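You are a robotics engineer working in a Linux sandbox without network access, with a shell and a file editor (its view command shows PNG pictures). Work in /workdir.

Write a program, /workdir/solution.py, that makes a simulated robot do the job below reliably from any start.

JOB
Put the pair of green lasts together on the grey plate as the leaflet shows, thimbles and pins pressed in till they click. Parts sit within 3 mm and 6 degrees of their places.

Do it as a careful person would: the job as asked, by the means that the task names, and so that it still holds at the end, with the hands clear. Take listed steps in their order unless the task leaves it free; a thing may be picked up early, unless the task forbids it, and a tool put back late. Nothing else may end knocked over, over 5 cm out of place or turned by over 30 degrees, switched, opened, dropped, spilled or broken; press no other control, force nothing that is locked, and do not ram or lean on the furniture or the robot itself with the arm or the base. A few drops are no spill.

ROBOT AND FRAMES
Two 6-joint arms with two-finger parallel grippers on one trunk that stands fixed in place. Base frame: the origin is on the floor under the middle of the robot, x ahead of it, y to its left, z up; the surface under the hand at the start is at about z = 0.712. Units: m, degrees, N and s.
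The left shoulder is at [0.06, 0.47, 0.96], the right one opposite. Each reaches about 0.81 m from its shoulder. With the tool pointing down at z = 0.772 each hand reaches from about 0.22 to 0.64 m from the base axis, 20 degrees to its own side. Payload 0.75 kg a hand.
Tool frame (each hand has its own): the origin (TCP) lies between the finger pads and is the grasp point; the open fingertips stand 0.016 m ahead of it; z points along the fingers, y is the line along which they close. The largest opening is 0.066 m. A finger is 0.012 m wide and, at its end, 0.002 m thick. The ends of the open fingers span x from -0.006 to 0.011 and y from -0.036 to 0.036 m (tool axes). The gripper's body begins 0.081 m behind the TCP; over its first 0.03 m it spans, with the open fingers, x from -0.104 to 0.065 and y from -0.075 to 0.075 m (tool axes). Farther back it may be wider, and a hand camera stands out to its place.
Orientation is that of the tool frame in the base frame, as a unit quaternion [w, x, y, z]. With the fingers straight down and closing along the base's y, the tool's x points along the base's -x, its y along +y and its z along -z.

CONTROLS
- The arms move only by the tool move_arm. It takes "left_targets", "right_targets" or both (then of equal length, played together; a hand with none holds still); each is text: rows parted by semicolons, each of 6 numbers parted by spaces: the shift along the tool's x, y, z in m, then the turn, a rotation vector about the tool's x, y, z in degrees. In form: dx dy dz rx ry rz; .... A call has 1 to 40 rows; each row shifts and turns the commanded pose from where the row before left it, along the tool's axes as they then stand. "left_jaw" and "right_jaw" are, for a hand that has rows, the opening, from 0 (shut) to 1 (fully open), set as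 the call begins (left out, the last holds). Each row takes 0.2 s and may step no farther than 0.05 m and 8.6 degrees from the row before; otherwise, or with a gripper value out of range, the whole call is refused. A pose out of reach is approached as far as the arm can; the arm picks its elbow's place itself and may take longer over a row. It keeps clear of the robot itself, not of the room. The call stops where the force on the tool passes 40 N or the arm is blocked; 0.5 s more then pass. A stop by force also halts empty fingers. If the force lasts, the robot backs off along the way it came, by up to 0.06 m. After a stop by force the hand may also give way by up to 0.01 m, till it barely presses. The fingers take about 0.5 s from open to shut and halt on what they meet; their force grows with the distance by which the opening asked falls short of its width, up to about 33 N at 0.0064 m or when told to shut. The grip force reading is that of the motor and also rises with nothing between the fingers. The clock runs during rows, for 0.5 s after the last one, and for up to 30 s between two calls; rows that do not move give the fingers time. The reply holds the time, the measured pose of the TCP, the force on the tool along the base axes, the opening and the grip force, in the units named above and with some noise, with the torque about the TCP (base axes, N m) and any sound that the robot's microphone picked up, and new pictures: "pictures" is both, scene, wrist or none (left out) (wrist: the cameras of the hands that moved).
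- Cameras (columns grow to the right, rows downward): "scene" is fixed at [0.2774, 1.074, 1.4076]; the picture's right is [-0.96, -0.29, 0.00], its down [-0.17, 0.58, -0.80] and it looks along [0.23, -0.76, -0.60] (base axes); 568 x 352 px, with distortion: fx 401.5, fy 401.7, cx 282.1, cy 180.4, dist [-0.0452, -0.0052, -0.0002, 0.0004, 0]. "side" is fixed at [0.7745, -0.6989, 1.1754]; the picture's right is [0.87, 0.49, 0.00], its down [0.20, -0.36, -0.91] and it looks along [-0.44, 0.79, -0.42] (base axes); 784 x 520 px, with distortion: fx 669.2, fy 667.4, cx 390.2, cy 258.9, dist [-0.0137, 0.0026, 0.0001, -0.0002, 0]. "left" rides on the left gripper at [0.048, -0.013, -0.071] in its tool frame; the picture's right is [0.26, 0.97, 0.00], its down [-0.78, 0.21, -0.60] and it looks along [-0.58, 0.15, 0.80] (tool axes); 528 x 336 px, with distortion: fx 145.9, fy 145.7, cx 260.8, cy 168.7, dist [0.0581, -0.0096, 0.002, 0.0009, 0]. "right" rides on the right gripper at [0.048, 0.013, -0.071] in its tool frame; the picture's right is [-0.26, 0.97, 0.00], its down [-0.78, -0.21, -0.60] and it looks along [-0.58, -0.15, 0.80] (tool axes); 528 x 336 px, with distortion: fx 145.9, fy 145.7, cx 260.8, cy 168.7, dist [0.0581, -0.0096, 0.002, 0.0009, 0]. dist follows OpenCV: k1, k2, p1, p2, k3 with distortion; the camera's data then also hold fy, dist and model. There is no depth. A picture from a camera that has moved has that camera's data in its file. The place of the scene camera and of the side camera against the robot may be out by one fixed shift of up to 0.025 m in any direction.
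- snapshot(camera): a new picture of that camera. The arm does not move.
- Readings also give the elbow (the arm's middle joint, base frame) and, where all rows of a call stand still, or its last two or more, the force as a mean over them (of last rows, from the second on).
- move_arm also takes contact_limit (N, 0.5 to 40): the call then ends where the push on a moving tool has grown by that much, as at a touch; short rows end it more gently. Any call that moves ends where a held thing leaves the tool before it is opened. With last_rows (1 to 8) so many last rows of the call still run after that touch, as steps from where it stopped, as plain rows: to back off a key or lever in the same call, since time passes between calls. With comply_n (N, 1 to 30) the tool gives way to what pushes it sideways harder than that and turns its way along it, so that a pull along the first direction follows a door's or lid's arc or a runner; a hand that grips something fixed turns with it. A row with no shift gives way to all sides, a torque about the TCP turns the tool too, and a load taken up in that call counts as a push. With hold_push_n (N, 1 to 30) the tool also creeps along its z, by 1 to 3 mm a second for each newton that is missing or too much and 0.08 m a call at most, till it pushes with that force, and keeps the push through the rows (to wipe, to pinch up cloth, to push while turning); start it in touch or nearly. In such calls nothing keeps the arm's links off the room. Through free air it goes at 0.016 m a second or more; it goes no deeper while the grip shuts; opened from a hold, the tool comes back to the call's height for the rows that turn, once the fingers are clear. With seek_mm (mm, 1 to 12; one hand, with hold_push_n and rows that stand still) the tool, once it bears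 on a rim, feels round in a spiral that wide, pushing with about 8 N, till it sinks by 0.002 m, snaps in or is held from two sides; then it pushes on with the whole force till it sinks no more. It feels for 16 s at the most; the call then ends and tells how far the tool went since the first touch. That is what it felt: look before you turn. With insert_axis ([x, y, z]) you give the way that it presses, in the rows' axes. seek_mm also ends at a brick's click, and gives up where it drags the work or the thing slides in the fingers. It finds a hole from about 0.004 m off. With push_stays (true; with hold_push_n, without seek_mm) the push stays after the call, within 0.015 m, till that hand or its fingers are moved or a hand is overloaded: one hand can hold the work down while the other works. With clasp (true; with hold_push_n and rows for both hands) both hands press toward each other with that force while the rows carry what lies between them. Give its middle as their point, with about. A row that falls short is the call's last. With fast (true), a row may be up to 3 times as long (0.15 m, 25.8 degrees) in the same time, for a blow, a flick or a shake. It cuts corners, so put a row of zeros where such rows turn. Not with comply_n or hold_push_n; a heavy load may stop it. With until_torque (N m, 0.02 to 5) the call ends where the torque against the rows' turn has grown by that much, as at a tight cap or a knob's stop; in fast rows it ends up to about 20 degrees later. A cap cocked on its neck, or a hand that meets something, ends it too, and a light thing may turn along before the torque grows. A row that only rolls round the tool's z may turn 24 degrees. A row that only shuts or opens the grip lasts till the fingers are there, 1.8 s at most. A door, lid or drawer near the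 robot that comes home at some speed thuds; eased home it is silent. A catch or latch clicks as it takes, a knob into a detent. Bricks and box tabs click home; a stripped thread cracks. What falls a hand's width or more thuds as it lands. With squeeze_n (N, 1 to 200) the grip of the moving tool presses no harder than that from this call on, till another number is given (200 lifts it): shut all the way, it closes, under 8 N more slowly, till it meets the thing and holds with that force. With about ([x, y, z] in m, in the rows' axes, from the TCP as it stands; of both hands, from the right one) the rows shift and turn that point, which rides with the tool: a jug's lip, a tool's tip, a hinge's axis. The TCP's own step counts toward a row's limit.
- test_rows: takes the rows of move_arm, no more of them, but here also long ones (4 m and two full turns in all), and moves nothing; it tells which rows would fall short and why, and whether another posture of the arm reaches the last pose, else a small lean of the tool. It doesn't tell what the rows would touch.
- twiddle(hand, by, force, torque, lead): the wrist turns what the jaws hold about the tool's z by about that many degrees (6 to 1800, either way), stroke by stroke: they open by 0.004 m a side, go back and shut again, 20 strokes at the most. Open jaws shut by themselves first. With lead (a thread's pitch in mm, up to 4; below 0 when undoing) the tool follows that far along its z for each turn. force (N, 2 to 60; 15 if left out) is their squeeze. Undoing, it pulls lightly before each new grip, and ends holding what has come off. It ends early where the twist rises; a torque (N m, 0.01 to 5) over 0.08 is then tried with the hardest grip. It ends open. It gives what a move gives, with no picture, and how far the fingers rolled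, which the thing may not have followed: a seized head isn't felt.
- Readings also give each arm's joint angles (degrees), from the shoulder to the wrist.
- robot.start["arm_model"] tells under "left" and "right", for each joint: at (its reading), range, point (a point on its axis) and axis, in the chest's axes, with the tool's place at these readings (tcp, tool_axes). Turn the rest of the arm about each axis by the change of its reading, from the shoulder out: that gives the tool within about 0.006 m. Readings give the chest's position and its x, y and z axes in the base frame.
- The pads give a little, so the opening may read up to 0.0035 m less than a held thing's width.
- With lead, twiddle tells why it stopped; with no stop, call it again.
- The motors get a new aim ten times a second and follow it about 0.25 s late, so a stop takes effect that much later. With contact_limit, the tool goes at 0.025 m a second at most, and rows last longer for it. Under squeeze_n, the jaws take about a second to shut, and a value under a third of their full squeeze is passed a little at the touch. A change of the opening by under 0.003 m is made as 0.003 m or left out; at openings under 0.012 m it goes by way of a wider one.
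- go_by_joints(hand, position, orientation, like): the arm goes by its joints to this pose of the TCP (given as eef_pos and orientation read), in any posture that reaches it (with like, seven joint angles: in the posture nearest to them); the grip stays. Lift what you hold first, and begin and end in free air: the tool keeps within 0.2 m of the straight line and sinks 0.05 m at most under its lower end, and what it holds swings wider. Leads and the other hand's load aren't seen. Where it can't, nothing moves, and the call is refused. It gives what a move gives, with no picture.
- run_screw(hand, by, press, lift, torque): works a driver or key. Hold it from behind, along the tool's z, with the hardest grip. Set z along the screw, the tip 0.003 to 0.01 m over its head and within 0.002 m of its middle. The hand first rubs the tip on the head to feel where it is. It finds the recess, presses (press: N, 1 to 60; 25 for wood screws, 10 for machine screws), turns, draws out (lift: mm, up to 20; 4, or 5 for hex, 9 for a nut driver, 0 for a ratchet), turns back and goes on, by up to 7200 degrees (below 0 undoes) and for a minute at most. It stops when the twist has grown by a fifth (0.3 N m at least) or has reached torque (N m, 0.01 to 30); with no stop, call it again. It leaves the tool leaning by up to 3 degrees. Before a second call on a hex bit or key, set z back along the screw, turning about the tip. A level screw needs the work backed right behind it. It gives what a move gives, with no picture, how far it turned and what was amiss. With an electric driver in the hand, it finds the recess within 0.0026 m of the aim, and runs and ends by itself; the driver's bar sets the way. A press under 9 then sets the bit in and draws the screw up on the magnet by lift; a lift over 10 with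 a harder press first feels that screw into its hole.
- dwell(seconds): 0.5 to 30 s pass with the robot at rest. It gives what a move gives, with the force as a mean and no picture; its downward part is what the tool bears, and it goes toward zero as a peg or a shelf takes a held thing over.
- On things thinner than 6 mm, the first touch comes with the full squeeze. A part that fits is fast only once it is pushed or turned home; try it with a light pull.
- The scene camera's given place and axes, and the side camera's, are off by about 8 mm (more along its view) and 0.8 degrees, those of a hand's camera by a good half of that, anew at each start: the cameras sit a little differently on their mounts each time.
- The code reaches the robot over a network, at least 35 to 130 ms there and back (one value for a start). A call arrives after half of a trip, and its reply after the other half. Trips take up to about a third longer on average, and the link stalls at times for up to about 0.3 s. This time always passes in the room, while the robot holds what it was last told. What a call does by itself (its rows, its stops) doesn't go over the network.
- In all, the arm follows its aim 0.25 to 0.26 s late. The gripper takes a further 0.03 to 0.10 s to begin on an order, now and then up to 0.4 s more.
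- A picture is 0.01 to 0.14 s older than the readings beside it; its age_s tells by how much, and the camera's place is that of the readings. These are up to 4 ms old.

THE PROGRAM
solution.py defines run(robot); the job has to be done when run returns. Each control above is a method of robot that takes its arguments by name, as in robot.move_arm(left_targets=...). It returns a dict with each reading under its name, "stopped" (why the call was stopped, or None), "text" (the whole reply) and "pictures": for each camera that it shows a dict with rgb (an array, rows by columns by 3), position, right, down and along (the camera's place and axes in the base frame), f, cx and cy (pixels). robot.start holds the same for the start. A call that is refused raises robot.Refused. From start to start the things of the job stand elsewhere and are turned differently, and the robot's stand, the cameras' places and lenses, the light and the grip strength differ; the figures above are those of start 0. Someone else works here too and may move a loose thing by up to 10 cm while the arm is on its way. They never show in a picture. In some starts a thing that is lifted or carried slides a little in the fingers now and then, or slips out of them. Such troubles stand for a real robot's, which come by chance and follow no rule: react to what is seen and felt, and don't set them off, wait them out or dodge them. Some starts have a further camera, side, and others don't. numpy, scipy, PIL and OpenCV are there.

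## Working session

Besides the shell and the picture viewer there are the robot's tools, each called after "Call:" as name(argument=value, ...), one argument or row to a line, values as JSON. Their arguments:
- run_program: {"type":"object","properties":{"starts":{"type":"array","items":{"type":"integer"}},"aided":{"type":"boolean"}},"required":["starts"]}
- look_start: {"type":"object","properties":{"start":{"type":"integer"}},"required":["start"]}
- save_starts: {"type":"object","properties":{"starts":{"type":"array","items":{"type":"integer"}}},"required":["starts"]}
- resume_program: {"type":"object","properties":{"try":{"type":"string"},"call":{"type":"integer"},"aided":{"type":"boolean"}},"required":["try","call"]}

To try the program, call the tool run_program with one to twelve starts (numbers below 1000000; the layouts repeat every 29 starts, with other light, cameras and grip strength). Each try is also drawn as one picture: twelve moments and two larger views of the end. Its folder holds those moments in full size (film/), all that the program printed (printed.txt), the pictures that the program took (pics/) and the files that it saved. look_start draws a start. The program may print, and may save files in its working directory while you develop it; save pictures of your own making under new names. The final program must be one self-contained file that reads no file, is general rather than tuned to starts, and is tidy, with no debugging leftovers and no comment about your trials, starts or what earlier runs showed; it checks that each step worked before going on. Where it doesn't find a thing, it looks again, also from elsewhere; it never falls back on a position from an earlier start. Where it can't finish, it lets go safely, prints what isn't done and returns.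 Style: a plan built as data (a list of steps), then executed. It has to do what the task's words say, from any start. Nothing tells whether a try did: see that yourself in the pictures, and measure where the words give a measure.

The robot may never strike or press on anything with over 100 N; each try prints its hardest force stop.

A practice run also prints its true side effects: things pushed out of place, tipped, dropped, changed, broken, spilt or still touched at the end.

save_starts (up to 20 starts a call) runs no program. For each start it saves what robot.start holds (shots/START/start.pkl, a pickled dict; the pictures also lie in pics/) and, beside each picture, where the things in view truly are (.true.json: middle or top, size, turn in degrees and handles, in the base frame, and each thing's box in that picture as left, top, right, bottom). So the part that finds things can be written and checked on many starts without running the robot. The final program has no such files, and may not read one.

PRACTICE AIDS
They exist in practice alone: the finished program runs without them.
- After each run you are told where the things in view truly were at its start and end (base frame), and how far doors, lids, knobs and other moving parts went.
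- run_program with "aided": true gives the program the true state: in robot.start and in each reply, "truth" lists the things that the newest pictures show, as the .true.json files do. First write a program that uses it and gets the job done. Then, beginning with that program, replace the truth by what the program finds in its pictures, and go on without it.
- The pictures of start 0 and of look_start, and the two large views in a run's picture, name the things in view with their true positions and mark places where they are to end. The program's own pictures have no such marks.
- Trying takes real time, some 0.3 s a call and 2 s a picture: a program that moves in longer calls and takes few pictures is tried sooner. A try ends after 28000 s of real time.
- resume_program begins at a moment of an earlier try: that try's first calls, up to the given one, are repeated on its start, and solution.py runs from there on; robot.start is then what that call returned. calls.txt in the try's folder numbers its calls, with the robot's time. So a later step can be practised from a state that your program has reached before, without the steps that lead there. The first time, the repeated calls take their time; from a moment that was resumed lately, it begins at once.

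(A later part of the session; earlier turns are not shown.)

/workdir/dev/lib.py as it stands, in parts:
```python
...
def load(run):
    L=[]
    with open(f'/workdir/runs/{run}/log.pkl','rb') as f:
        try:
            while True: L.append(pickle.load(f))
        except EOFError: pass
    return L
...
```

Call:
run_program(
  starts=[224,225,226,227,228,229,230,231,232,233,234,235],
)

```text
start 224: the program ran to its end; ended at 1871 s after 977 calls; force stops 0; side effects: none; picture: runs/048_start224/film.png
truly, at the start (base frame, m): heel plate middle [0.486, 0.253, 0.718], turned -92.0 degrees; left last body middle [0.401, 0.164, 0.743], turned 175.0 degrees; left instep block middle [0.292, 0.26, 0.727], turned 68.0 degrees; heel plate middle [0.31, -0.345, 0.718], turned -65.0 degrees; right last body middle [0.448, -0.164, 0.744], turned -35.0 degrees; right instep block middle [0.281, -0.201, 0.727], turned -88.0 degrees; pair tie middle [0.495, 0.319, 0.734], turned 6.0 degrees; steel thimble middle [0.303, -0.405, 0.719], turned -100.0 degrees; brass pin middle [0.397, -0.274, 0.745], turned -85.0 degrees; steel thimble middle [0.521, -0.342, 0.719], turned -83.0 degrees; brass pin middle [0.441, -0.271, 0.745], turned -85.0 degrees; tie rest middle [0.495, 0.319, 0.723], turned 6.0 degrees; heel strap middle [0.306, 0.404, 0.765], turned to 0.0 degrees (shut 0.0, open 150.0); right shoe last middle [0.357, 0.403, 0.748], turned -2.0 degrees; right lasted sandal middle [0.357, 0.401, 0.747], turned -2.0 degrees; right shoe last middle [0.635, 0.181, 0.749], turned 3.0 degrees
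truly, at the end (base frame, m): heel plate middle [0.353, 0.062, 0.728], turned 0.0 degrees; left last body middle [0.404, 0.061, 0.755], turned 0.0 degrees; left instep block middle [0.413, 0.061, 0.771], turned 1.0 degrees; heel plate middle [0.353, -0.024, 0.728], turned 0.0 degrees; right last body middle [0.403, -0.024, 0.755], turned -1.0 degrees; right instep block middle [0.412, -0.026, 0.771], turned -1.0 degrees; pair tie middle [0.364, 0.018, 0.788], turned -90.0 degrees; steel thimble middle [0.363, -0.024, 0.774], turned -86.0 degrees; brass pin middle [0.394, -0.025, 0.772], turned 162.0 degrees; steel thimble middle [0.363, 0.062, 0.774], turned -36.0 degrees; brass pin middle [0.394, 0.061, 0.773], turned 77.0 degrees; heel strap middle [0.306, 0.404, 0.765], turned to 0.0 degrees (shut 0.0, open 150.0); heel strap middle [0.306, 0.485, 0.765], turned to 0.0 degrees (shut 0.0, open 150.0); right shoe last middle [0.357, 0.403, 0.748], turned -2.0 degrees; right lasted sandal middle [0.357, 0.401, 0.747], turned -2.0 degrees; left shoe last middle [0.357, 0.484, 0.748], turned 0.0 degrees
truly, parts that move: heel strap turns from 0 (shut) to 150 (open) degrees: 0 at the start, 0 to 0 on the way, 0 at the end; heel strap turns from 0 (shut) to 150 (open) degrees: 0 at the start, 0 to 0 on the way, 0 at the end; heel strap turns from 0 (shut) to 150 (open) degrees: 0 at the start, 0 to 0 on the way, 0 at the end
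To fit the left heel plate: the left heel plate is not where it was
To fit the right block: the right arm was stopped: stopped in row 4 (right hand): the held thing left the tool; the commanded pose is now the measured one
Both lasts are put together and tied.

start 225: the program ran to its end; ended at 1623 s after 891 calls; force stops 0; side effects: none; picture: runs/048_start225/film.png
truly, at the start (base frame, m): heel plate middle [0.446, 0.148, 0.718], turned 67.0 degrees; left last body middle [0.431, 0.067, 0.744], turned 3.0 degrees; left instep block middle [0.362, 0.158, 0.727], turned -1.0 degrees; heel plate middle [0.291, -0.272, 0.718], turned -81.0 degrees; right last body middle [0.426, -0.23, 0.744], turned 6.0 degrees; right instep block middle [0.406, -0.314, 0.727], turned 10.0 degrees; pair tie middle [0.395, 0.219, 0.734], turned -8.0 degrees; steel thimble middle [0.428, -0.43, 0.719], turned 134.0 degrees; brass pin middle [0.382, -0.375, 0.745], turned -90.0 degrees; steel thimble middle [0.324, -0.451, 0.719], turned 147.0 degrees; brass pin middle [0.426, -0.375, 0.745], turned -90.0 degrees; pin rack middle [0.404, -0.375, 0.723], turned -90.0 degrees; tie rest middle [0.395, 0.219, 0.723], turned -8.0 degrees; pairing plate middle [0.404, -0.08, 0.727], turned -90.0 degrees; heel strap middle [0.306, 0.304, 0.765], turned to 0.0 degrees (shut 0.0, open 150.0); right shoe last middle [0.357, 0.303, 0.748], turned -2.0 degrees
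truly, at the end (base frame, m): heel plate middle [0.353, -0.037, 0.728], turned 1.0 degrees; left last body middle [0.403, -0.037, 0.756], turned 1.0 degrees; left instep block middle [0.412, -0.035, 0.771], turned 0.0 degrees; heel plate middle [0.354, -0.123, 0.728], turned 0.0 degrees; right last body middle [0.404, -0.123, 0.756], turned -1.0 degrees; right instep block middle [0.413, -0.123, 0.771], turned -1.0 degrees; pair tie middle [0.363, -0.08, 0.788], turned 91.0 degrees; steel thimble middle [0.362, -0.037, 0.774], turned -115.0 degrees; brass pin middle [0.394, -0.123, 0.772], turned 121.0 degrees; steel thimble middle [0.363, -0.123, 0.774], turned -17.0 degrees; brass pin middle [0.393, -0.036, 0.772], turned 75.0 degrees; heel strap middle [0.306, 0.385, 0.765], turned to 0.0 degrees (shut 0.0, open 150.0); heel strap middle [0.306, 0.304, 0.765], turned to 0.0 degrees (shut 0.0, open 150.0); heel strap middle [0.299, 0.491, 0.765], turned to 0.0 degrees (shut 0.0, open 150.0); left shoe last middle [0.357, 0.384, 0.748], turned 0.0 degrees; right shoe last middle [0.357, 0.303, 0.748], turned -2.0 degrees
truly, parts that move: heel strap turns from 0 (shut) to 150 (open) degrees: 0 at the start, 0 to 0 on the way, 0 at the end; heel strap turns from 0 (shut) to 150 (open) degrees: 0 at the start, 0 to 0 on the way, 0 at the end; heel strap turns from 0 (shut) to 150 (open) degrees: 0 at the start, 0 to 0 on the way, 0 at the end; heel strap turns from 0 (shut) to 150 (open) degrees: 0 at the start, 0 to 0 on the way, 0 at the end
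Both lasts are put together and tied.

start 226: the program ran to its end; ended at 1731 s after 941 calls; force stops 0; side effects: none; picture: runs/048_start226/film.png
truly, at the start (base frame, m): heel plate middle [0.292, 0.196, 0.718], turned 180.0 degrees; left last body middle [0.428, 0.215, 0.744], turned -1.0 degrees; left instep block middle [0.321, 0.297, 0.727], turned 166.0 degrees; heel plate middle [0.294, -0.07, 0.718], turned -59.0 degrees; right last body middle [0.434, -0.093, 0.744], turned 4.0 degrees; right instep block middle [0.492, -0.314, 0.727], turned 4.0 degrees; pair tie middle [0.362, 0.361, 0.734], turned 4.0 degrees; steel thimble middle [0.327, -0.157, 0.719], turned -149.0 degrees; brass pin middle [0.382, -0.215, 0.745], turned -100.0 degrees; steel thimble middle [0.497, -0.16, 0.719], turned -79.0 degrees; brass pin middle [0.425, -0.223, 0.745], turned -100.0 degrees; pairing plate middle [0.404, 0.07, 0.727], turned -90.0 degrees; pin rack middle [0.403, -0.219, 0.723], turned -100.0 degrees; tie rest middle [0.362, 0.361, 0.723], turned 4.0 degrees; heel strap middle [0.306, 0.454, 0.765], turned to 0.0 degrees (shut 0.0, open 150.0); right shoe last middle [0.357, 0.453, 0.748], turned -2.0 degrees
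truly, at the end (base frame, m): heel plate middle [0.354, 0.112, 0.728], turned 0.0 degrees; left last body middle [0.405, 0.111, 0.755], turned 0.0 degrees; left instep block middle [0.415, 0.111, 0.771], turned -2.0 degrees; heel plate middle [0.353, 0.026, 0.728], turned 0.0 degrees; right last body middle [0.404, 0.026, 0.755], turned -1.0 degrees; right instep block middle [0.413, 0.025, 0.771], turned -2.0 degrees; pair tie middle [0.364, 0.068, 0.788], turned -90.0 degrees; steel thimble middle [0.364, 0.111, 0.774], turned -133.0 degrees; brass pin middle [0.395, 0.111, 0.772], turned 77.0 degrees; steel thimble middle [0.363, 0.025, 0.774], turned -121.0 degrees; brass pin middle [0.394, 0.025, 0.772], turned -172.0 degrees; heel strap middle [0.306, 0.454, 0.765], turned to 0.0 degrees (shut 0.0, open 150.0); right shoe last middle [0.357, 0.453, 0.748], turned -2.0 degrees; tie rest middle [0.363, 0.362, 0.723], turned 4.0 degrees; heel strap middle [0.306, 0.535, 0.765], turned to 0.0 degrees (shut 0.0, open 150.0); right lasted sandal middle [0.357, 0.451, 0.747], turned -2.0 degrees
truly, parts that move: heel strap turns from 0 (shut) to 150 (open) degrees: 0 at the start, 0 to 0 on the way, 0 at the end; heel strap turns from 0 (shut) to 150 (open) degrees: 0 at the start, 0 to 0 on the way, 0 at the end; heel strap turns from 0 (shut) to 150 (open) degrees: 0 at the start, 0 to 0 on the way, 0 at the end
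Both lasts are put together and tied.

start 227: the program ran to its end; ended at 1530 s after 863 calls; force stops 0; side effects: none; picture: runs/048_start227/film.png
truly, at the start (base frame, m): heel plate middle [0.367, 0.288, 0.718], turned 72.0 degrees; left last body middle [0.403, 0.218, 0.743], turned -179.0 degrees; left instep block middle [0.267, 0.249, 0.727], turned -171.0 degrees; heel plate middle [0.303, -0.307, 0.718], turned -63.0 degrees; right last body middle [0.295, -0.07, 0.743], turned -178.0 degrees; right instep block middle [0.449, -0.096, 0.727], turned -87.0 degrees; pair tie middle [0.322, 0.349, 0.734], turned 12.0 degrees; steel thimble middle [0.301, -0.14, 0.719], turned 133.0 degrees; brass pin middle [0.339, -0.224, 0.745], turned -95.0 degrees; steel thimble middle [0.471, 0.021, 0.719], turned -179.0 degrees; brass pin middle [0.382, -0.228, 0.745], turned -95.0 degrees; pin rack middle [0.36, -0.226, 0.723], turned -95.0 degrees; pairing plate middle [0.354, 0.07, 0.727], turned -90.0 degrees; sandal upper middle [0.59, -0.02, 0.723], its own corners [[0.538, -0.107, 0.719], [0.665, -0.069, 0.719], [0.665, 0.029, 0.719], [0.523, 0.067, 0.719]], 100% lying open; right insole middle [0.58, -0.18, 0.72], turned 0.0 degrees; tie rest middle [0.322, 0.349, 0.723], turned 12.0 degrees
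truly, at the end (base frame, m): heel plate middle [0.304, 0.113, 0.728], turned 0.0 degrees; left last body middle [0.354, 0.112, 0.756], turned 0.0 degrees; left instep block middle [0.363, 0.113, 0.771], turned 2.0 degrees; heel plate middle [0.303, 0.027, 0.728], turned 0.0 degrees; right last body middle [0.353, 0.028, 0.756], turned 0.0 degrees; right instep block middle [0.362, 0.026, 0.771], turned 1.0 degrees; pair tie middle [0.313, 0.069, 0.788], turned -90.0 degrees; steel thimble middle [0.312, 0.027, 0.774], turned -108.0 degrees; brass pin middle [0.344, 0.113, 0.772], turned 48.0 degrees; steel thimble middle [0.313, 0.113, 0.774], turned 19.0 degrees; brass pin middle [0.343, 0.027, 0.772], turned 52.0 degrees; heel strap middle [0.256, 0.454, 0.765], turned to 0.0 degrees (shut 0.0, open 150.0); right shoe last middle [0.307, 0.453, 0.748], turned -2.0 degrees; tie rest middle [0.322, 0.35, 0.723], turned 12.0 degrees; heel strap middle [0.256, 0.535, 0.765], turned to 0.0 degrees (shut 0.0, open 150.0); right lasted sandal middle [0.307, 0.451, 0.747], turned -2.0 degrees
truly, parts that move: heel strap turns from 0 (shut) to 150 (open) degrees: 0 at the start, 0 to 0 on the way, 0 at the end; heel strap turns from 0 (shut) to 150 (open) degrees: 0 at the start, 0 to 0 on the way, 0 at the end; heel strap turns from 0 (shut) to 150 (open) degrees: 0 at the start, 0 to 0 on the way, 0 at the end
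Both lasts are put together and tied.

start 228: the program ran to its end; ended at 2095 s after 1064 calls; force stops 0; side effects: none; picture: runs/048_start228/film.png
truly, at the start (base frame, m): heel plate middle [0.549, 0.303, 0.718], turned -92.0 degrees; left last body middle [0.488, 0.224, 0.744], turned -9.0 degrees; left instep block middle [0.346, 0.298, 0.727], turned 63.0 degrees; heel plate middle [0.336, -0.174, 0.718], turned 48.0 degrees; right last body middle [0.448, -0.076, 0.744], turned 7.0 degrees; right instep block middle [0.555, -0.302, 0.727], turned -2.0 degrees; pair tie middle [0.539, 0.36, 0.734], turned 3.0 degrees; steel thimble middle [0.328, -0.038, 0.719], turned -113.0 degrees; brass pin middle [0.454, -0.217, 0.745], turned -75.0 degrees; steel thimble middle [0.555, -0.113, 0.719], turned 146.0 degrees; brass pin middle [0.497, -0.206, 0.745], turned -75.0 degrees; heel strap middle [0.356, 0.454, 0.765], turned to 0.0 degrees (shut 0.0, open 150.0); pairing plate middle [0.454, 0.07, 0.727], turned -90.0 degrees; tie rest middle [0.539, 0.36, 0.723], turned 3.0 degrees; right shoe last middle [0.407, 0.453, 0.748], turned -2.0 degrees; right lasted sandal middle [0.407, 0.451, 0.747], turned -2.0 degrees
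truly, at the end (base frame, m): heel plate middle [0.403, 0.112, 0.728], turned 0.0 degrees; left last body middle [0.453, 0.111, 0.756], turned 0.0 degrees; left instep block middle [0.462, 0.112, 0.771], turned 0.0 degrees; heel plate middle [0.404, 0.026, 0.728], turned 1.0 degrees; right last body middle [0.455, 0.028, 0.756], turned 2.0 degrees; right instep block middle [0.464, 0.027, 0.771], turned 2.0 degrees; pair tie middle [0.414, 0.069, 0.788], turned -88.0 degrees; steel thimble middle [0.415, 0.026, 0.774], turned -98.0 degrees; brass pin middle [0.446, 0.026, 0.772], turned 31.0 degrees; steel thimble middle [0.413, 0.112, 0.774], turned 173.0 degrees; brass pin middle [0.444, 0.112, 0.773], turned -97.0 degrees; heel strap middle [0.356, 0.454, 0.765], turned to 0.0 degrees (shut 0.0, open 150.0); heel strap middle [0.356, 0.535, 0.765], turned to 0.0 degrees (shut 0.0, open 150.0); right shoe last middle [0.407, 0.453, 0.748], turned -2.0 degrees; right lasted sandal middle [0.407, 0.451, 0.747], turned -2.0 degrees; left shoe last middle [0.407, 0.534, 0.748], turned 0.0 degrees
truly, parts that move: heel strap turns from 0 (shut) to 150 (open) degrees: 0 at the start, 0 to 0 on the way, 0 at the end; heel strap turns from 0 (shut) to 150 (open) degrees: 0 at the start, 0 to 0 on the way, 0 at the end; heel strap turns from 0 (shut) to 150 (open) degrees: 0 at the start, 0 to 0 on the way, 0 at the end
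To fit the right block: the right arm was stopped: stopped in row 3 (right hand): the held thing left the tool; the commanded pose is now the measured one
Both lasts are put together and tied.

start 229: the program ran to its end; ended at 1962 s after 1092 calls; force stops 0; side effects: none; picture: runs/048_start229/film.png
truly, at the start (base frame, m): heel plate middle [0.603, 0.13, 0.718], turned 95.0 degrees; left last body middle [0.48, 0.066, 0.744], turned 5.0 degrees; left instep block middle [0.509, 0.153, 0.727], turned 15.0 degrees; heel plate middle [0.372, -0.157, 0.718], turned 46.0 degrees; right last body middle [0.48, -0.267, 0.744], turned -14.0 degrees; right instep block middle [0.568, -0.506, 0.727], turned -176.0 degrees; pair tie middle [0.529, 0.223, 0.734], turned -9.0 degrees; steel thimble middle [0.603, -0.251, 0.719], turned -131.0 degrees; brass pin middle [0.468, -0.361, 0.745], turned -98.0 degrees; steel thimble middle [0.497, -0.449, 0.719], turned -87.0 degrees; brass pin middle [0.511, -0.367, 0.745], turned -98.0 degrees; pin rack middle [0.489, -0.364, 0.723], turned -98.0 degrees; pairing plate middle [0.504, -0.08, 0.727], turned -90.0 degrees; heel strap middle [0.406, 0.304, 0.765], turned to 0.0 degrees (shut 0.0, open 150.0); right shoe last middle [0.457, 0.303, 0.748], turned -2.0 degrees; tie rest middle [0.529, 0.223, 0.723], turned -9.0 degrees
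truly, at the end (base frame, m): heel plate middle [0.453, -0.038, 0.728], turned 0.0 degrees; left last body middle [0.503, -0.038, 0.756], turned 0.0 degrees; left instep block middle [0.512, -0.037, 0.771], turned 0.0 degrees; heel plate middle [0.453, -0.123, 0.728], turned 0.0 degrees; right last body middle [0.503, -0.123, 0.756], turned 0.0 degrees; right instep block middle [0.513, -0.123, 0.771], turned 1.0 degrees; pair tie middle [0.463, -0.081, 0.788], turned -89.0 degrees; steel thimble middle [0.462, -0.037, 0.774], turned -143.0 degrees; brass pin middle [0.493, -0.037, 0.772], turned 178.0 degrees; steel thimble middle [0.463, -0.124, 0.774], turned -153.0 degrees; brass pin middle [0.494, -0.124, 0.772], turned 11.0 degrees; heel strap middle [0.406, 0.385, 0.765], turned to 0.0 degrees (shut 0.0, open 150.0); heel strap middle [0.406, 0.304, 0.765], turned to 0.0 degrees (shut 0.0, open 150.0); heel strap middle [0.399, 0.49, 0.765], turned to 0.0 degrees (shut 0.0, open 150.0); left shoe last middle [0.457, 0.384, 0.748], turned 0.0 degrees; right shoe last middle [0.457, 0.303, 0.748], turned -2.0 degrees
truly, parts that move: heel strap turns from 0 (shut) to 150 (open) degrees: 0 at the start, 0 to 0 on the way, 0 at the end; heel strap turns from 0 (shut) to 150 (open) degrees: 0 at the start, 0 to 0 on the way, 0 at the end; heel strap turns from 0 (shut) to 150 (open) degrees: 0 at the start, 0 to 0 on the way, 0 at the end; heel strap turns from 0 (shut) to 150 (open) degrees: 0 at the start, 0 to 0 on the way, 0 at the end
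Both lasts are put together and tied.

start 230: the program ran to its end; ended at 1739 s after 938 calls; force stops 0; side effects: none; picture: runs/048_start230/film.png
truly, at the start (base frame, m): heel plate middle [0.427, 0.187, 0.718], turned -92.0 degrees; left last body middle [0.395, 0.113, 0.743], turned 4.0 degrees; left instep block middle [0.523, 0.175, 0.727], turned 37.0 degrees; heel plate middle [0.415, -0.411, 0.718], turned 166.0 degrees; right last body middle [0.435, -0.166, 0.744], turned 0.0 degrees; right instep block middle [0.464, -0.255, 0.727], turned -151.0 degrees; pair tie middle [0.515, 0.275, 0.734], turned -9.0 degrees; steel thimble middle [0.535, -0.188, 0.719], turned -174.0 degrees; brass pin middle [0.432, -0.325, 0.745], turned -90.0 degrees; steel thimble middle [0.33, -0.146, 0.719], turned 154.0 degrees; brass pin middle [0.476, -0.325, 0.745], turned -90.0 degrees; heel strap middle [0.356, 0.354, 0.765], turned to 0.0 degrees (shut 0.0, open 150.0); tie rest middle [0.515, 0.275, 0.723], turned -9.0 degrees; right shoe last middle [0.407, 0.353, 0.748], turned -2.0 degrees; pin rack middle [0.454, -0.325, 0.723], turned -90.0 degrees; right lasted sandal middle [0.407, 0.351, 0.747], turned -2.0 degrees
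truly, at the end (base frame, m): left last body middle [0.454, 0.011, 0.755], turned -1.0 degrees; left instep block middle [0.463, 0.011, 0.771], turned -1.0 degrees; heel plate middle [0.403, -0.074, 0.728], turned 0.0 degrees; right last body middle [0.453, -0.073, 0.756], turned 0.0 degrees; right instep block middle [0.462, -0.074, 0.771], turned 0.0 degrees; pair tie middle [0.413, -0.032, 0.788], turned 90.0 degrees; steel thimble middle [0.413, -0.074, 0.774], turned -115.0 degrees; brass pin middle [0.444, 0.011, 0.772], turned 151.0 degrees; steel thimble middle [0.413, 0.012, 0.774], turned -137.0 degrees; brass pin middle [0.444, -0.074, 0.772], turned -162.0 degrees; heel strap middle [0.356, 0.354, 0.765], turned to 0.0 degrees (shut 0.0, open 150.0); heel strap middle [0.356, 0.435, 0.765], turned to 0.0 degrees (shut 0.0, open 150.0); right shoe last middle [0.407, 0.353, 0.748], turned -2.0 degrees; left shoe last middle [0.407, 0.434, 0.748], turned 0.0 degrees; heel strap middle [0.349, 0.54, 0.765], turned to 0.0 degrees (shut 0.0, open 150.0); right lasted sandal middle [0.407, 0.351, 0.747], turned -2.0 degrees
truly, parts that move: heel strap turns from 0 (shut) to 150 (open) degrees: 0 at the start, 0 to 0 on the way, 0 at the end; heel strap turns from 0 (shut) to 150 (open) degrees: 0 at the start, 0 to 0 on the way, 0 at the end; heel strap turns from 0 (shut) to 150 (open) degrees: 0 at the start, 0 to 0 on the way, 0 at the end; heel strap turns from 0 (shut) to 150 (open) degrees: 0 at the start, 0 to 0 on the way, 0 at the end
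To fit the right block: the right arm was stopped: stopped in row 4 (right hand): the held thing left the tool; the commanded pose is now the measured one
Both lasts are put together and tied.

start 231: the program ran to its end; ended at 1810 s after 964 calls; force stops 0; side effects: none; picture: runs/048_start231/film.png
truly, at the start (base frame, m): heel plate middle [0.598, 0.285, 0.718], turned -134.0 degrees; left last body middle [0.543, 0.179, 0.743], turned 180.0 degrees; left instep block middle [0.373, 0.253, 0.727], turned 80.0 degrees; heel plate middle [0.6, -0.349, 0.718], turned 44.0 degrees; right last body middle [0.523, -0.126, 0.743], turned -3.0 degrees; right instep block middle [0.437, -0.204, 0.727], turned 173.0 degrees; pair tie middle [0.503, 0.3, 0.734], turned 30.0 degrees; steel thimble middle [0.458, -0.36, 0.719], turned -113.0 degrees; brass pin middle [0.468, -0.281, 0.745], turned -86.0 degrees; steel thimble middle [0.537, -0.35, 0.719], turned -174.0 degrees; brass pin middle [0.512, -0.278, 0.745], turned -86.0 degrees; tie rest middle [0.503, 0.3, 0.723], turned 30.0 degrees; heel strap middle [0.406, 0.404, 0.765], turned to 0.0 degrees (shut 0.0, open 150.0); right shoe last middle [0.457, 0.403, 0.748], turned -2.0 degrees; pin rack middle [0.49, -0.28, 0.723], turned -86.0 degrees; right lasted sandal middle [0.457, 0.401, 0.747], turned -2.0 degrees
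truly, at the end (base frame, m): heel plate middle [0.453, 0.062, 0.728], turned 0.0 degrees; left last body middle [0.503, 0.061, 0.756], turned 0.0 degrees; left instep block middle [0.513, 0.063, 0.771], turned -1.0 degrees; right last body middle [0.504, -0.021, 0.756], turned 3.0 degrees; right instep block middle [0.513, -0.021, 0.771], turned 3.0 degrees; pair tie middle [0.463, 0.02, 0.788], turned 91.0 degrees; steel thimble middle [0.464, -0.024, 0.774], turned -133.0 degrees; brass pin middle [0.495, -0.022, 0.772], turned 31.0 degrees; steel thimble middle [0.462, 0.062, 0.774], turned -143.0 degrees; brass pin middle [0.493, 0.062, 0.772], turned -153.0 degrees; heel strap middle [0.406, 0.404, 0.765], turned to 0.0 degrees (shut 0.0, open 150.0); heel strap middle [0.406, 0.485, 0.765], turned to 0.0 degrees (shut 0.0, open 150.0); right shoe last middle [0.457, 0.403, 0.748], turned -2.0 degrees; left shoe last middle [0.457, 0.484, 0.748], turned 0.0 degrees; right lasted sandal middle [0.457, 0.401, 0.747], turned -2.0 degrees; heel strap middle [0.399, 0.591, 0.765], turned to 0.0 degrees (shut 0.0, open 150.0)
truly, parts that move: heel strap turns from 0 (shut) to 150 (open) degrees: 0 at the start, 0 to 0 on the way, 0 at the end; heel strap turns from 0 (shut) to 150 (open) degrees: 0 at the start, 0 to 0 on the way, 0 at the end; heel strap turns from 0 (shut) to 150 (open) degrees: 0 at the start, 0 to 0 on the way, 0 at the end; heel strap turns from 0 (shut) to 150 (open) degrees: 0 at the start, 0 to 0 on the way, 0 at the end
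To fit the left heel plate: the left heel plate is not where it was
Both lasts are put together and tied.

start 232: the program ran to its end; ended at 1681 s after 926 calls; force stops 0; side effects: none; picture: runs/048_start232/film.png
truly, at the start (base frame, m): heel plate middle [0.535, 0.26, 0.718], turned 24.0 degrees; left last body middle [0.449, 0.161, 0.744], turned 1.0 degrees; left instep block middle [0.445, 0.239, 0.727], turned 3.0 degrees; heel plate middle [0.333, -0.005, 0.718], turned -8.0 degrees; right last body middle [0.422, -0.118, 0.744], turned 1.0 degrees; right instep block middle [0.457, -0.199, 0.727], turned 1.0 degrees; pair tie middle [0.4, 0.308, 0.734], turned -2.0 degrees; steel thimble middle [0.533, -0.179, 0.719], turned 14.0 degrees; brass pin middle [0.437, -0.306, 0.745], turned -101.0 degrees; steel thimble middle [0.324, -0.207, 0.719], turned 143.0 degrees; brass pin middle [0.48, -0.314, 0.745], turned -101.0 degrees; tie rest middle [0.4, 0.308, 0.723], turned -2.0 degrees; pin rack middle [0.459, -0.31, 0.723], turned -101.0 degrees; pairing plate middle [0.454, 0.02, 0.727], turned -90.0 degrees; heel strap middle [0.356, 0.404, 0.765], turned to 0.0 degrees (shut 0.0, open 150.0); right shoe last middle [0.407, 0.403, 0.748], turned -2.0 degrees
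truly, at the end (base frame, m): heel plate middle [0.403, 0.063, 0.728], turned 0.0 degrees; left last body middle [0.453, 0.062, 0.756], turned 0.0 degrees; left instep block middle [0.463, 0.063, 0.771], turned 0.0 degrees; heel plate middle [0.403, -0.024, 0.728], turned -2.0 degrees; right last body middle [0.453, -0.024, 0.755], turned -2.0 degrees; right instep block middle [0.462, -0.025, 0.771], turned -2.0 degrees; pair tie middle [0.412, 0.02, 0.788], turned 91.0 degrees; steel thimble middle [0.413, 0.063, 0.774], turned -178.0 degrees; brass pin middle [0.444, 0.063, 0.772], turned -178.0 degrees; steel thimble middle [0.412, -0.024, 0.774], turned -178.0 degrees; brass pin middle [0.443, -0.025, 0.772], turned 29.0 degrees; heel strap middle [0.356, 0.404, 0.765], turned to 0.0 degrees (shut 0.0, open 150.0); heel strap middle [0.356, 0.485, 0.765], turned to 0.0 degrees (shut 0.0, open 150.0); right shoe last middle [0.407, 0.403, 0.748], turned -2.0 degrees; tie rest middle [0.399, 0.308, 0.723], turned -2.0 degrees; right lasted sandal middle [0.407, 0.401, 0.747], turned -2.0 degrees
truly, parts that move: heel strap turns from 0 (shut) to 150 (open) degrees: 0 at the start, 0 to 0 on the way, 0 at the end; heel strap turns from 0 (shut) to 150 (open) degrees: 0 at the start, 0 to 0 on the way, 0 at the end; heel strap turns from 0 (shut) to 150 (open) degrees: 0 at the start, 0 to 0 on the way, 0 at the end
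To fit the left heel plate: the left arm was stopped: stopped in row 1 (left hand): the held thing left the tool; the commanded pose is now the measured one
To fit the left body: the left body is not where it was
Both lasts are put together and tied.

start 233: the program ran to its end; ended at 1717 s after 920 calls; force stops 0; side effects: none; picture: runs/048_start233/film.png
truly, at the start (base frame, m): heel plate middle [0.416, 0.197, 0.718], turned 12.0 degrees; left last body middle [0.306, 0.176, 0.744], turned 3.0 degrees; left instep block middle [0.304, 0.252, 0.727], turned 0.0 degrees; heel plate middle [0.242, -0.218, 0.718], turned -160.0 degrees; right last body middle [0.375, -0.129, 0.744], turned 6.0 degrees; right instep block middle [0.324, -0.213, 0.727], turned 0.0 degrees; pair tie middle [0.373, 0.32, 0.734], turned -7.0 degrees; steel thimble middle [0.267, -0.339, 0.719], turned 91.0 degrees; brass pin middle [0.332, -0.275, 0.745], turned -90.0 degrees; steel thimble middle [0.243, -0.124, 0.719], turned -148.0 degrees; brass pin middle [0.376, -0.275, 0.745], turned -90.0 degrees; pin rack middle [0.354, -0.275, 0.723], turned -90.0 degrees; pairing plate middle [0.354, 0.02, 0.727], turned -90.0 degrees; right insole middle [0.58, -0.23, 0.72], turned 0.0 degrees; sandal upper middle [0.59, -0.07, 0.723], its own corners [[0.538, -0.157, 0.719], [0.665, -0.119, 0.719], [0.665, -0.021, 0.719], [0.523, 0.017, 0.719]], 100% lying open; tie rest middle [0.373, 0.32, 0.723], turned -7.0 degrees
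truly, at the end (base frame, m): heel plate middle [0.304, 0.062, 0.728], turned 1.0 degrees; left last body middle [0.354, 0.061, 0.755], turned 0.0 degrees; left instep block middle [0.363, 0.062, 0.771], turned 1.0 degrees; heel plate middle [0.303, -0.024, 0.728], turned -1.0 degrees; right last body middle [0.353, -0.024, 0.755], turned -1.0 degrees; right instep block middle [0.362, -0.026, 0.771], turned 0.0 degrees; pair tie middle [0.314, 0.018, 0.788], turned -91.0 degrees; steel thimble middle [0.313, -0.024, 0.774], turned -15.0 degrees; brass pin middle [0.344, -0.025, 0.772], turned 163.0 degrees; steel thimble middle [0.314, 0.062, 0.774], turned -154.0 degrees; brass pin middle [0.345, 0.061, 0.772], turned 71.0 degrees; heel strap middle [0.256, 0.404, 0.765], turned to 0.0 degrees (shut 0.0, open 150.0); right shoe last middle [0.307, 0.403, 0.748], turned -2.0 degrees; heel strap middle [0.256, 0.485, 0.765], turned to 0.0 degrees (shut 0.0, open 150.0); right lasted sandal middle [0.307, 0.401, 0.747], turned -2.0 degrees; left shoe last middle [0.307, 0.484, 0.748], turned 0.0 degrees
truly, parts that move: heel strap turns from 0 (shut) to 150 (open) degrees: 0 at the start, 0 to 0 on the way, 0 at the end; heel strap turns from 0 (shut) to 150 (open) degrees: 0 at the start, 0 to 0 on the way, 0 at the end; heel strap turns from 0 (shut) to 150 (open) degrees: 0 at the start, 0 to 0 on the way, 0 at the end
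Both lasts are put together and tied.

start 234: the program ran to its end; ended at 2260 s after 1069 calls; force stops 0; side effects: none; picture: runs/048_start234/film.png
truly, at the start (base frame, m): heel plate middle [0.432, 0.351, 0.718], turned -136.0 degrees; left last body middle [0.442, 0.272, 0.744], turned -6.0 degrees; left instep block middle [0.347, 0.372, 0.727], turned 10.0 degrees; heel plate middle [0.384, -0.284, 0.718], turned 112.0 degrees; right last body middle [0.486, -0.061, 0.743], turned 95.0 degrees; right instep block middle [0.395, -0.085, 0.727], turned 14.0 degrees; pair tie middle [0.466, 0.409, 0.734], turned 5.0 degrees; steel thimble middle [0.485, -0.238, 0.719], turned -80.0 degrees; brass pin middle [0.451, -0.18, 0.745], turned -85.0 degrees; steel thimble middle [0.373, -0.01, 0.719], turned 120.0 degrees; brass pin middle [0.495, -0.176, 0.745], turned -85.0 degrees; heel strap middle [0.356, 0.504, 0.765], turned to 0.0 degrees (shut 0.0, open 150.0); tie rest middle [0.466, 0.409, 0.723], turned 5.0 degrees; right shoe last middle [0.407, 0.503, 0.748], turned -2.0 degrees; right lasted sandal middle [0.407, 0.501, 0.747], turned -2.0 degrees; heel strap middle [0.356, 0.585, 0.765], turned to 0.0 degrees (shut 0.0, open 150.0)
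truly, at the end (base frame, m): left last body middle [0.453, 0.164, 0.755], turned 2.0 degrees; left instep block middle [0.462, 0.164, 0.771], turned 2.0 degrees; heel plate middle [0.403, 0.076, 0.728], turned 1.0 degrees; right last body middle [0.453, 0.078, 0.756], turned 0.0 degrees; right instep block middle [0.463, 0.077, 0.771], turned 2.0 degrees; pair tie middle [0.413, 0.12, 0.788], turned -90.0 degrees; steel thimble middle [0.413, 0.077, 0.774], turned -164.0 degrees; brass pin middle [0.444, 0.077, 0.773], turned -138.0 degrees; steel thimble middle [0.412, 0.163, 0.774], turned -152.0 degrees; brass pin middle [0.443, 0.164, 0.772], turned -131.0 degrees; heel strap middle [0.356, 0.504, 0.765], turned to 0.0 degrees (shut 0.0, open 150.0); right shoe last middle [0.407, 0.503, 0.748], turned -2.0 degrees; heel strap middle [0.356, 0.585, 0.765], turned to 0.0 degrees (shut 0.0, open 150.0); right lasted sandal middle [0.407, 0.501, 0.747], turned -2.0 degrees; tie rest middle [0.466, 0.409, 0.723], turned 5.0 degrees; left shoe last middle [0.407, 0.584, 0.748], turned 0.0 degrees
truly, parts that move: heel strap turns from 0 (shut) to 150 (open) degrees: 0 at the start, 0 to 0 on the way, 0 at the end; heel strap turns from 0 (shut) to 150 (open) degrees: 0 at the start, 0 to 0 on the way, 0 at the end; heel strap turns from 0 (shut) to 150 (open) degrees: 0 at the start, 0 to 0 on the way, 0 at the end; heel strap turns from 0 (shut) to 150 (open) degrees: 0 at the start, 0 to 0 on the way, 0 at the end
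Both lasts are put together and tied.

start 235: the program ran to its end; ended at 1726 s after 945 calls; force stops 0; side effects: none; picture: runs/048_start235/film.png
truly, at the start (base frame, m): heel plate middle [0.532, 0.302, 0.718], turned 38.0 degrees; left last body middle [0.432, 0.222, 0.744], turned -8.0 degrees; left instep block middle [0.367, 0.307, 0.727], turned -5.0 degrees; heel plate middle [0.483, -0.145, 0.718], turned 170.0 degrees; right last body middle [0.46, -0.068, 0.744], turned 1.0 degrees; right instep block middle [0.383, -0.161, 0.727], turned 1.0 degrees; pair tie middle [0.449, 0.364, 0.734], turned -1.0 degrees; steel thimble middle [0.42, -0.358, 0.719], turned 112.0 degrees; brass pin middle [0.457, -0.267, 0.745], turned -90.0 degrees; steel thimble middle [0.337, -0.236, 0.719], turned -152.0 degrees; brass pin middle [0.501, -0.267, 0.745], turned -90.0 degrees; tie rest middle [0.449, 0.364, 0.723], turned -1.0 degrees; heel strap middle [0.356, 0.454, 0.765], turned to 0.0 degrees (shut 0.0, open 150.0); right shoe last middle [0.407, 0.453, 0.748], turned -2.0 degrees; right lasted sandal middle [0.407, 0.451, 0.747], turned -2.0 degrees; heel strap middle [0.356, 0.535, 0.765], turned to 0.0 degrees (shut 0.0, open 150.0)
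truly, at the end (base frame, m): heel plate middle [0.403, 0.113, 0.728], turned 0.0 degrees; left last body middle [0.453, 0.111, 0.756], turned 0.0 degrees; left instep block middle [0.462, 0.112, 0.771], turned 0.0 degrees; right last body middle [0.454, 0.027, 0.756], turned 1.0 degrees; right instep block middle [0.463, 0.026, 0.771], turned 2.0 degrees; pair tie middle [0.413, 0.068, 0.788], turned -89.0 degrees; steel thimble middle [0.413, 0.026, 0.774], turned -67.0 degrees; brass pin middle [0.444, 0.112, 0.773], turned 17.0 degrees; steel thimble middle [0.413, 0.112, 0.774], turned -78.0 degrees; brass pin middle [0.444, 0.026, 0.772], turned -9.0 degrees; heel strap middle [0.356, 0.454, 0.765], turned to 0.0 degrees (shut 0.0, open 150.0); right shoe last middle [0.407, 0.453, 0.748], turned -2.0 degrees; heel strap middle [0.356, 0.535, 0.765], turned to 0.0 degrees (shut 0.0, open 150.0); right lasted sandal middle [0.407, 0.451, 0.747], turned -2.0 degrees; tie rest middle [0.449, 0.364, 0.723], turned -1.0 degrees; left shoe last middle [0.407, 0.534, 0.748], turned 0.0 degrees
truly, parts that move: heel strap turns from 0 (shut) to 150 (open) degrees: 0 at the start, 0 to 0 on the way, 0 at the end; heel strap turns from 0 (shut) to 150 (open) degrees: 0 at the start, 0 to 0 on the way, 0 at the end; heel strap turns from 0 (shut) to 150 (open) degrees: 0 at the start, 0 to 0 on the way, 0 at the end
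To fit the left body: the left body is not where it was
Both lasts are put together and tied.
```

```bash
cd /workdir && ls runs/048_start230 runs/048_start230/film && cmp solution.py runs/048_start230/solution.py && echo same && for s in 224 228 230 232; do echo "== $s"; grep -ciE "thud" runs/048_start$s/calls.txt; done; head -c 600 runs/048_start230/calls.txt; cat tmp/zz.py
```

```text
runs/048_start230:
calls.txt
film
film.png
pics
printed.txt
solution.py

runs/048_start230/film:
00_0s.png
01_47s.png
02_105s.png
03_181s.png
04_279s.png
05_433s.png
06_596s.png
07_906s.png
08_1064s.png
09_1256s.png
10_1545s.png
11_1739s.png
same
== 224
0
== 228
0
== 230
0
== 232
0
1 1.6 s go_by_joints
2 3.0 s go_by_joints
3 11.6 s move_arm
4 12.4 s move_arm
5 13.2 s move_arm
6 18.9 s move_arm
7 19.6 s move_arm
8 24.9 s move_arm
9 25.7 s move_arm
10 30.9 s move_arm
11 31.7 s move_arm
12 37.3 s move_arm
13 38.1 s move_arm
14 46.8 s move_arm
15 47.6 s move_arm
16 54.6 s move_arm
17 55.4 s move_arm
18 64.1 s move_arm
19 65.3 s move_arm
20 66.0 s move_arm
21 69.9 s move_arm
22 70.7 s move_arm
23 73.2 s move_arm
24 73.9 s move_arm
25 76.0 s move_arm
26 76.8 s move_arm
27 83.0 s move_arm
28 83.8 s go_by_joints
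29 91.5 s move_arm
30 92.2 s move_arm
31 98.7 s move_arm
32 99.4 s import sys,glob,cv2,numpy as np,json
run=sys.argv[1]; P=np.array([float(v) for v in sys.argv[2].split(',')])/1000; R=int(sys.argv[3])
F=sorted((int(f.split('/')[-1].split('_')[0]),f) for f in glob.glob(f'/workdir/runs/{run}/pics/*.png'))
ims=[]
for n,f in F:
    if str(n) in sys.argv[4:]:
        c=json.load(open(f[:-3]+'json')); d=P-np.array(c['position']); z=d@c['along']
        u,v=c['cx']+c['f']*(d@c['right'])/z, c['cy']+c['f']*(d@c['down'])/z
        im=cv2.getRectSubPix(cv2.imread(f),(2*R,2*R),(float(u),float(v))); im=cv2.resize(im,(250,250),interpolation=cv2.INTER_CUBIC)
        cv2.putText(im,f'{n}',(4,14),0,0.5,(0,0,255),1); ims.append(im)
k=min(4,len(ims)); ims+=[ims[0]*0]*(-len(ims)%k); cv2.imwrite('/workdir/tmp/g.png',np.vstack([np.hstack(ims[i:i+k]) for i in range(0,len(ims),k)]))
```

View /workdir/runs/048_start231/film.png

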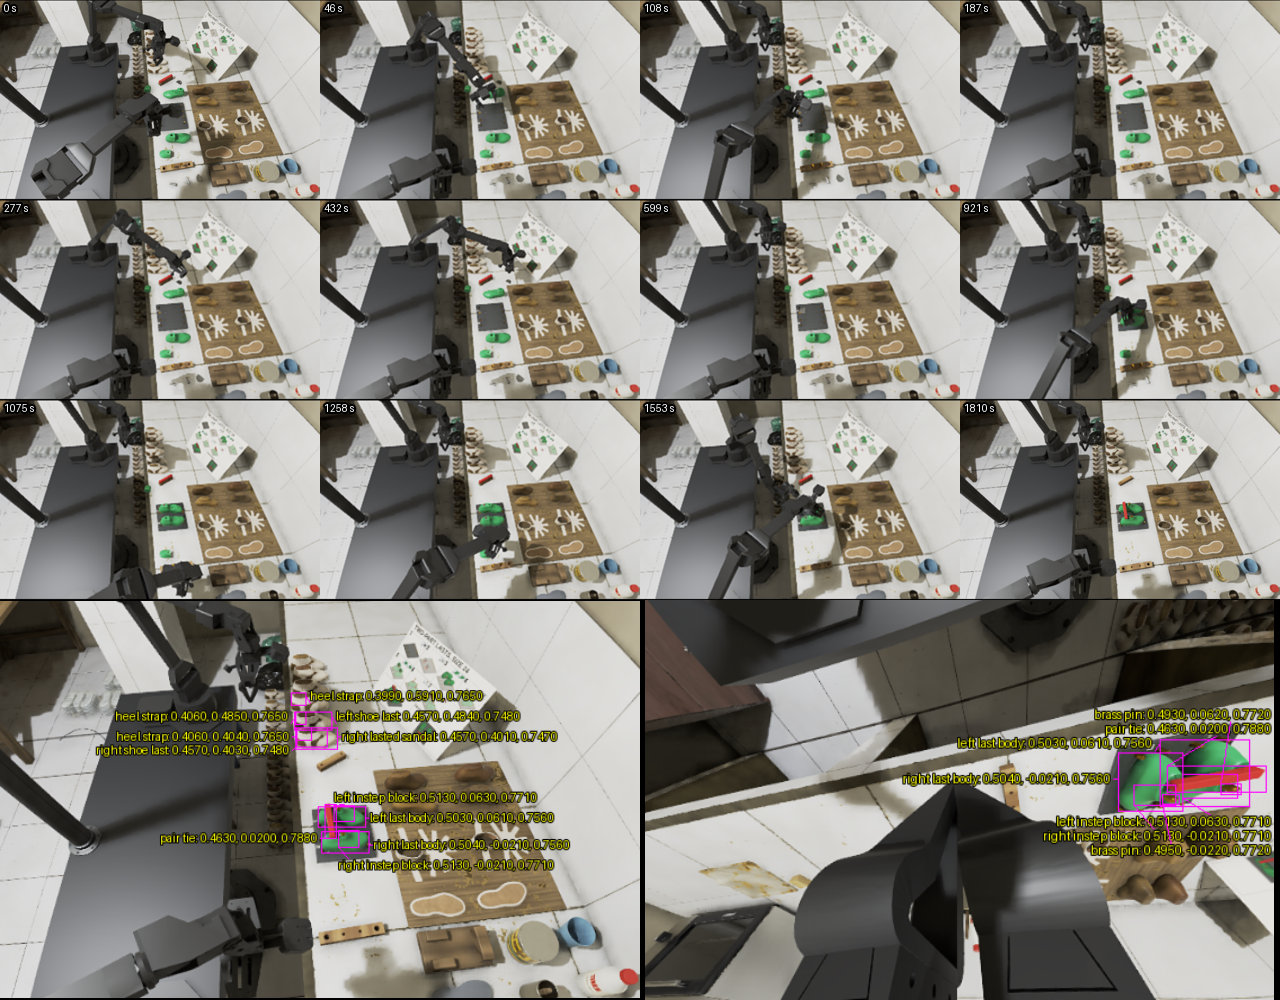

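```bash
cd /workdir && cat > tmp/hv.py <<'E'
import glob,cv2,numpy as np,json
cases={230:(403,12),231:(453,-24),234:(403,162),235:(403,26)}
rows=[]
for s,(x,y) in cases.items():
    P=np.array([x,y,724])/1000
    F=sorted((int(f.split('/')[-1].split('_')[0]),f) for f in glob.glob(f'runs/048_start{s}/pics/*.png'))
    good=[]
    for n,f in F:
        if 'scene' in f or 'side' in f: continue
        c=json.load(open(f[:-3]+'json')); d=P-np.array(c['position']); z=d@c['along']
        if z<=0.03 or np.linalg.norm(d)>0.17: continue
        u,v=c['cx']+c['f']*(d@c['right'])/z, c['cy']+c['f']*(d@c['down'])/z
        if not(40<u<490 and 30<v<150): continue
        im=cv2.getRectSubPix(cv2.imread(f),(110,110),(float(u),float(v)))
        mid=im[40:70,40:70].astype(float).mean((0,1))
        if mid[1]>1.25*mid[2]: break
        im=cv2.resize(im,(240,240),interpolation=cv2.INTER_CUBIC); cv2.putText(im,f'{s}:{n}',(4,14),0,0.5,(0,0,255),1); good.append(im)
    rows.append(np.vstack(good[-2:]))
cv2.imwrite('tmp/heels_048.png',np.hstack(rows))
E
python3 tmp/hv.py
```

```text
(no output)
```

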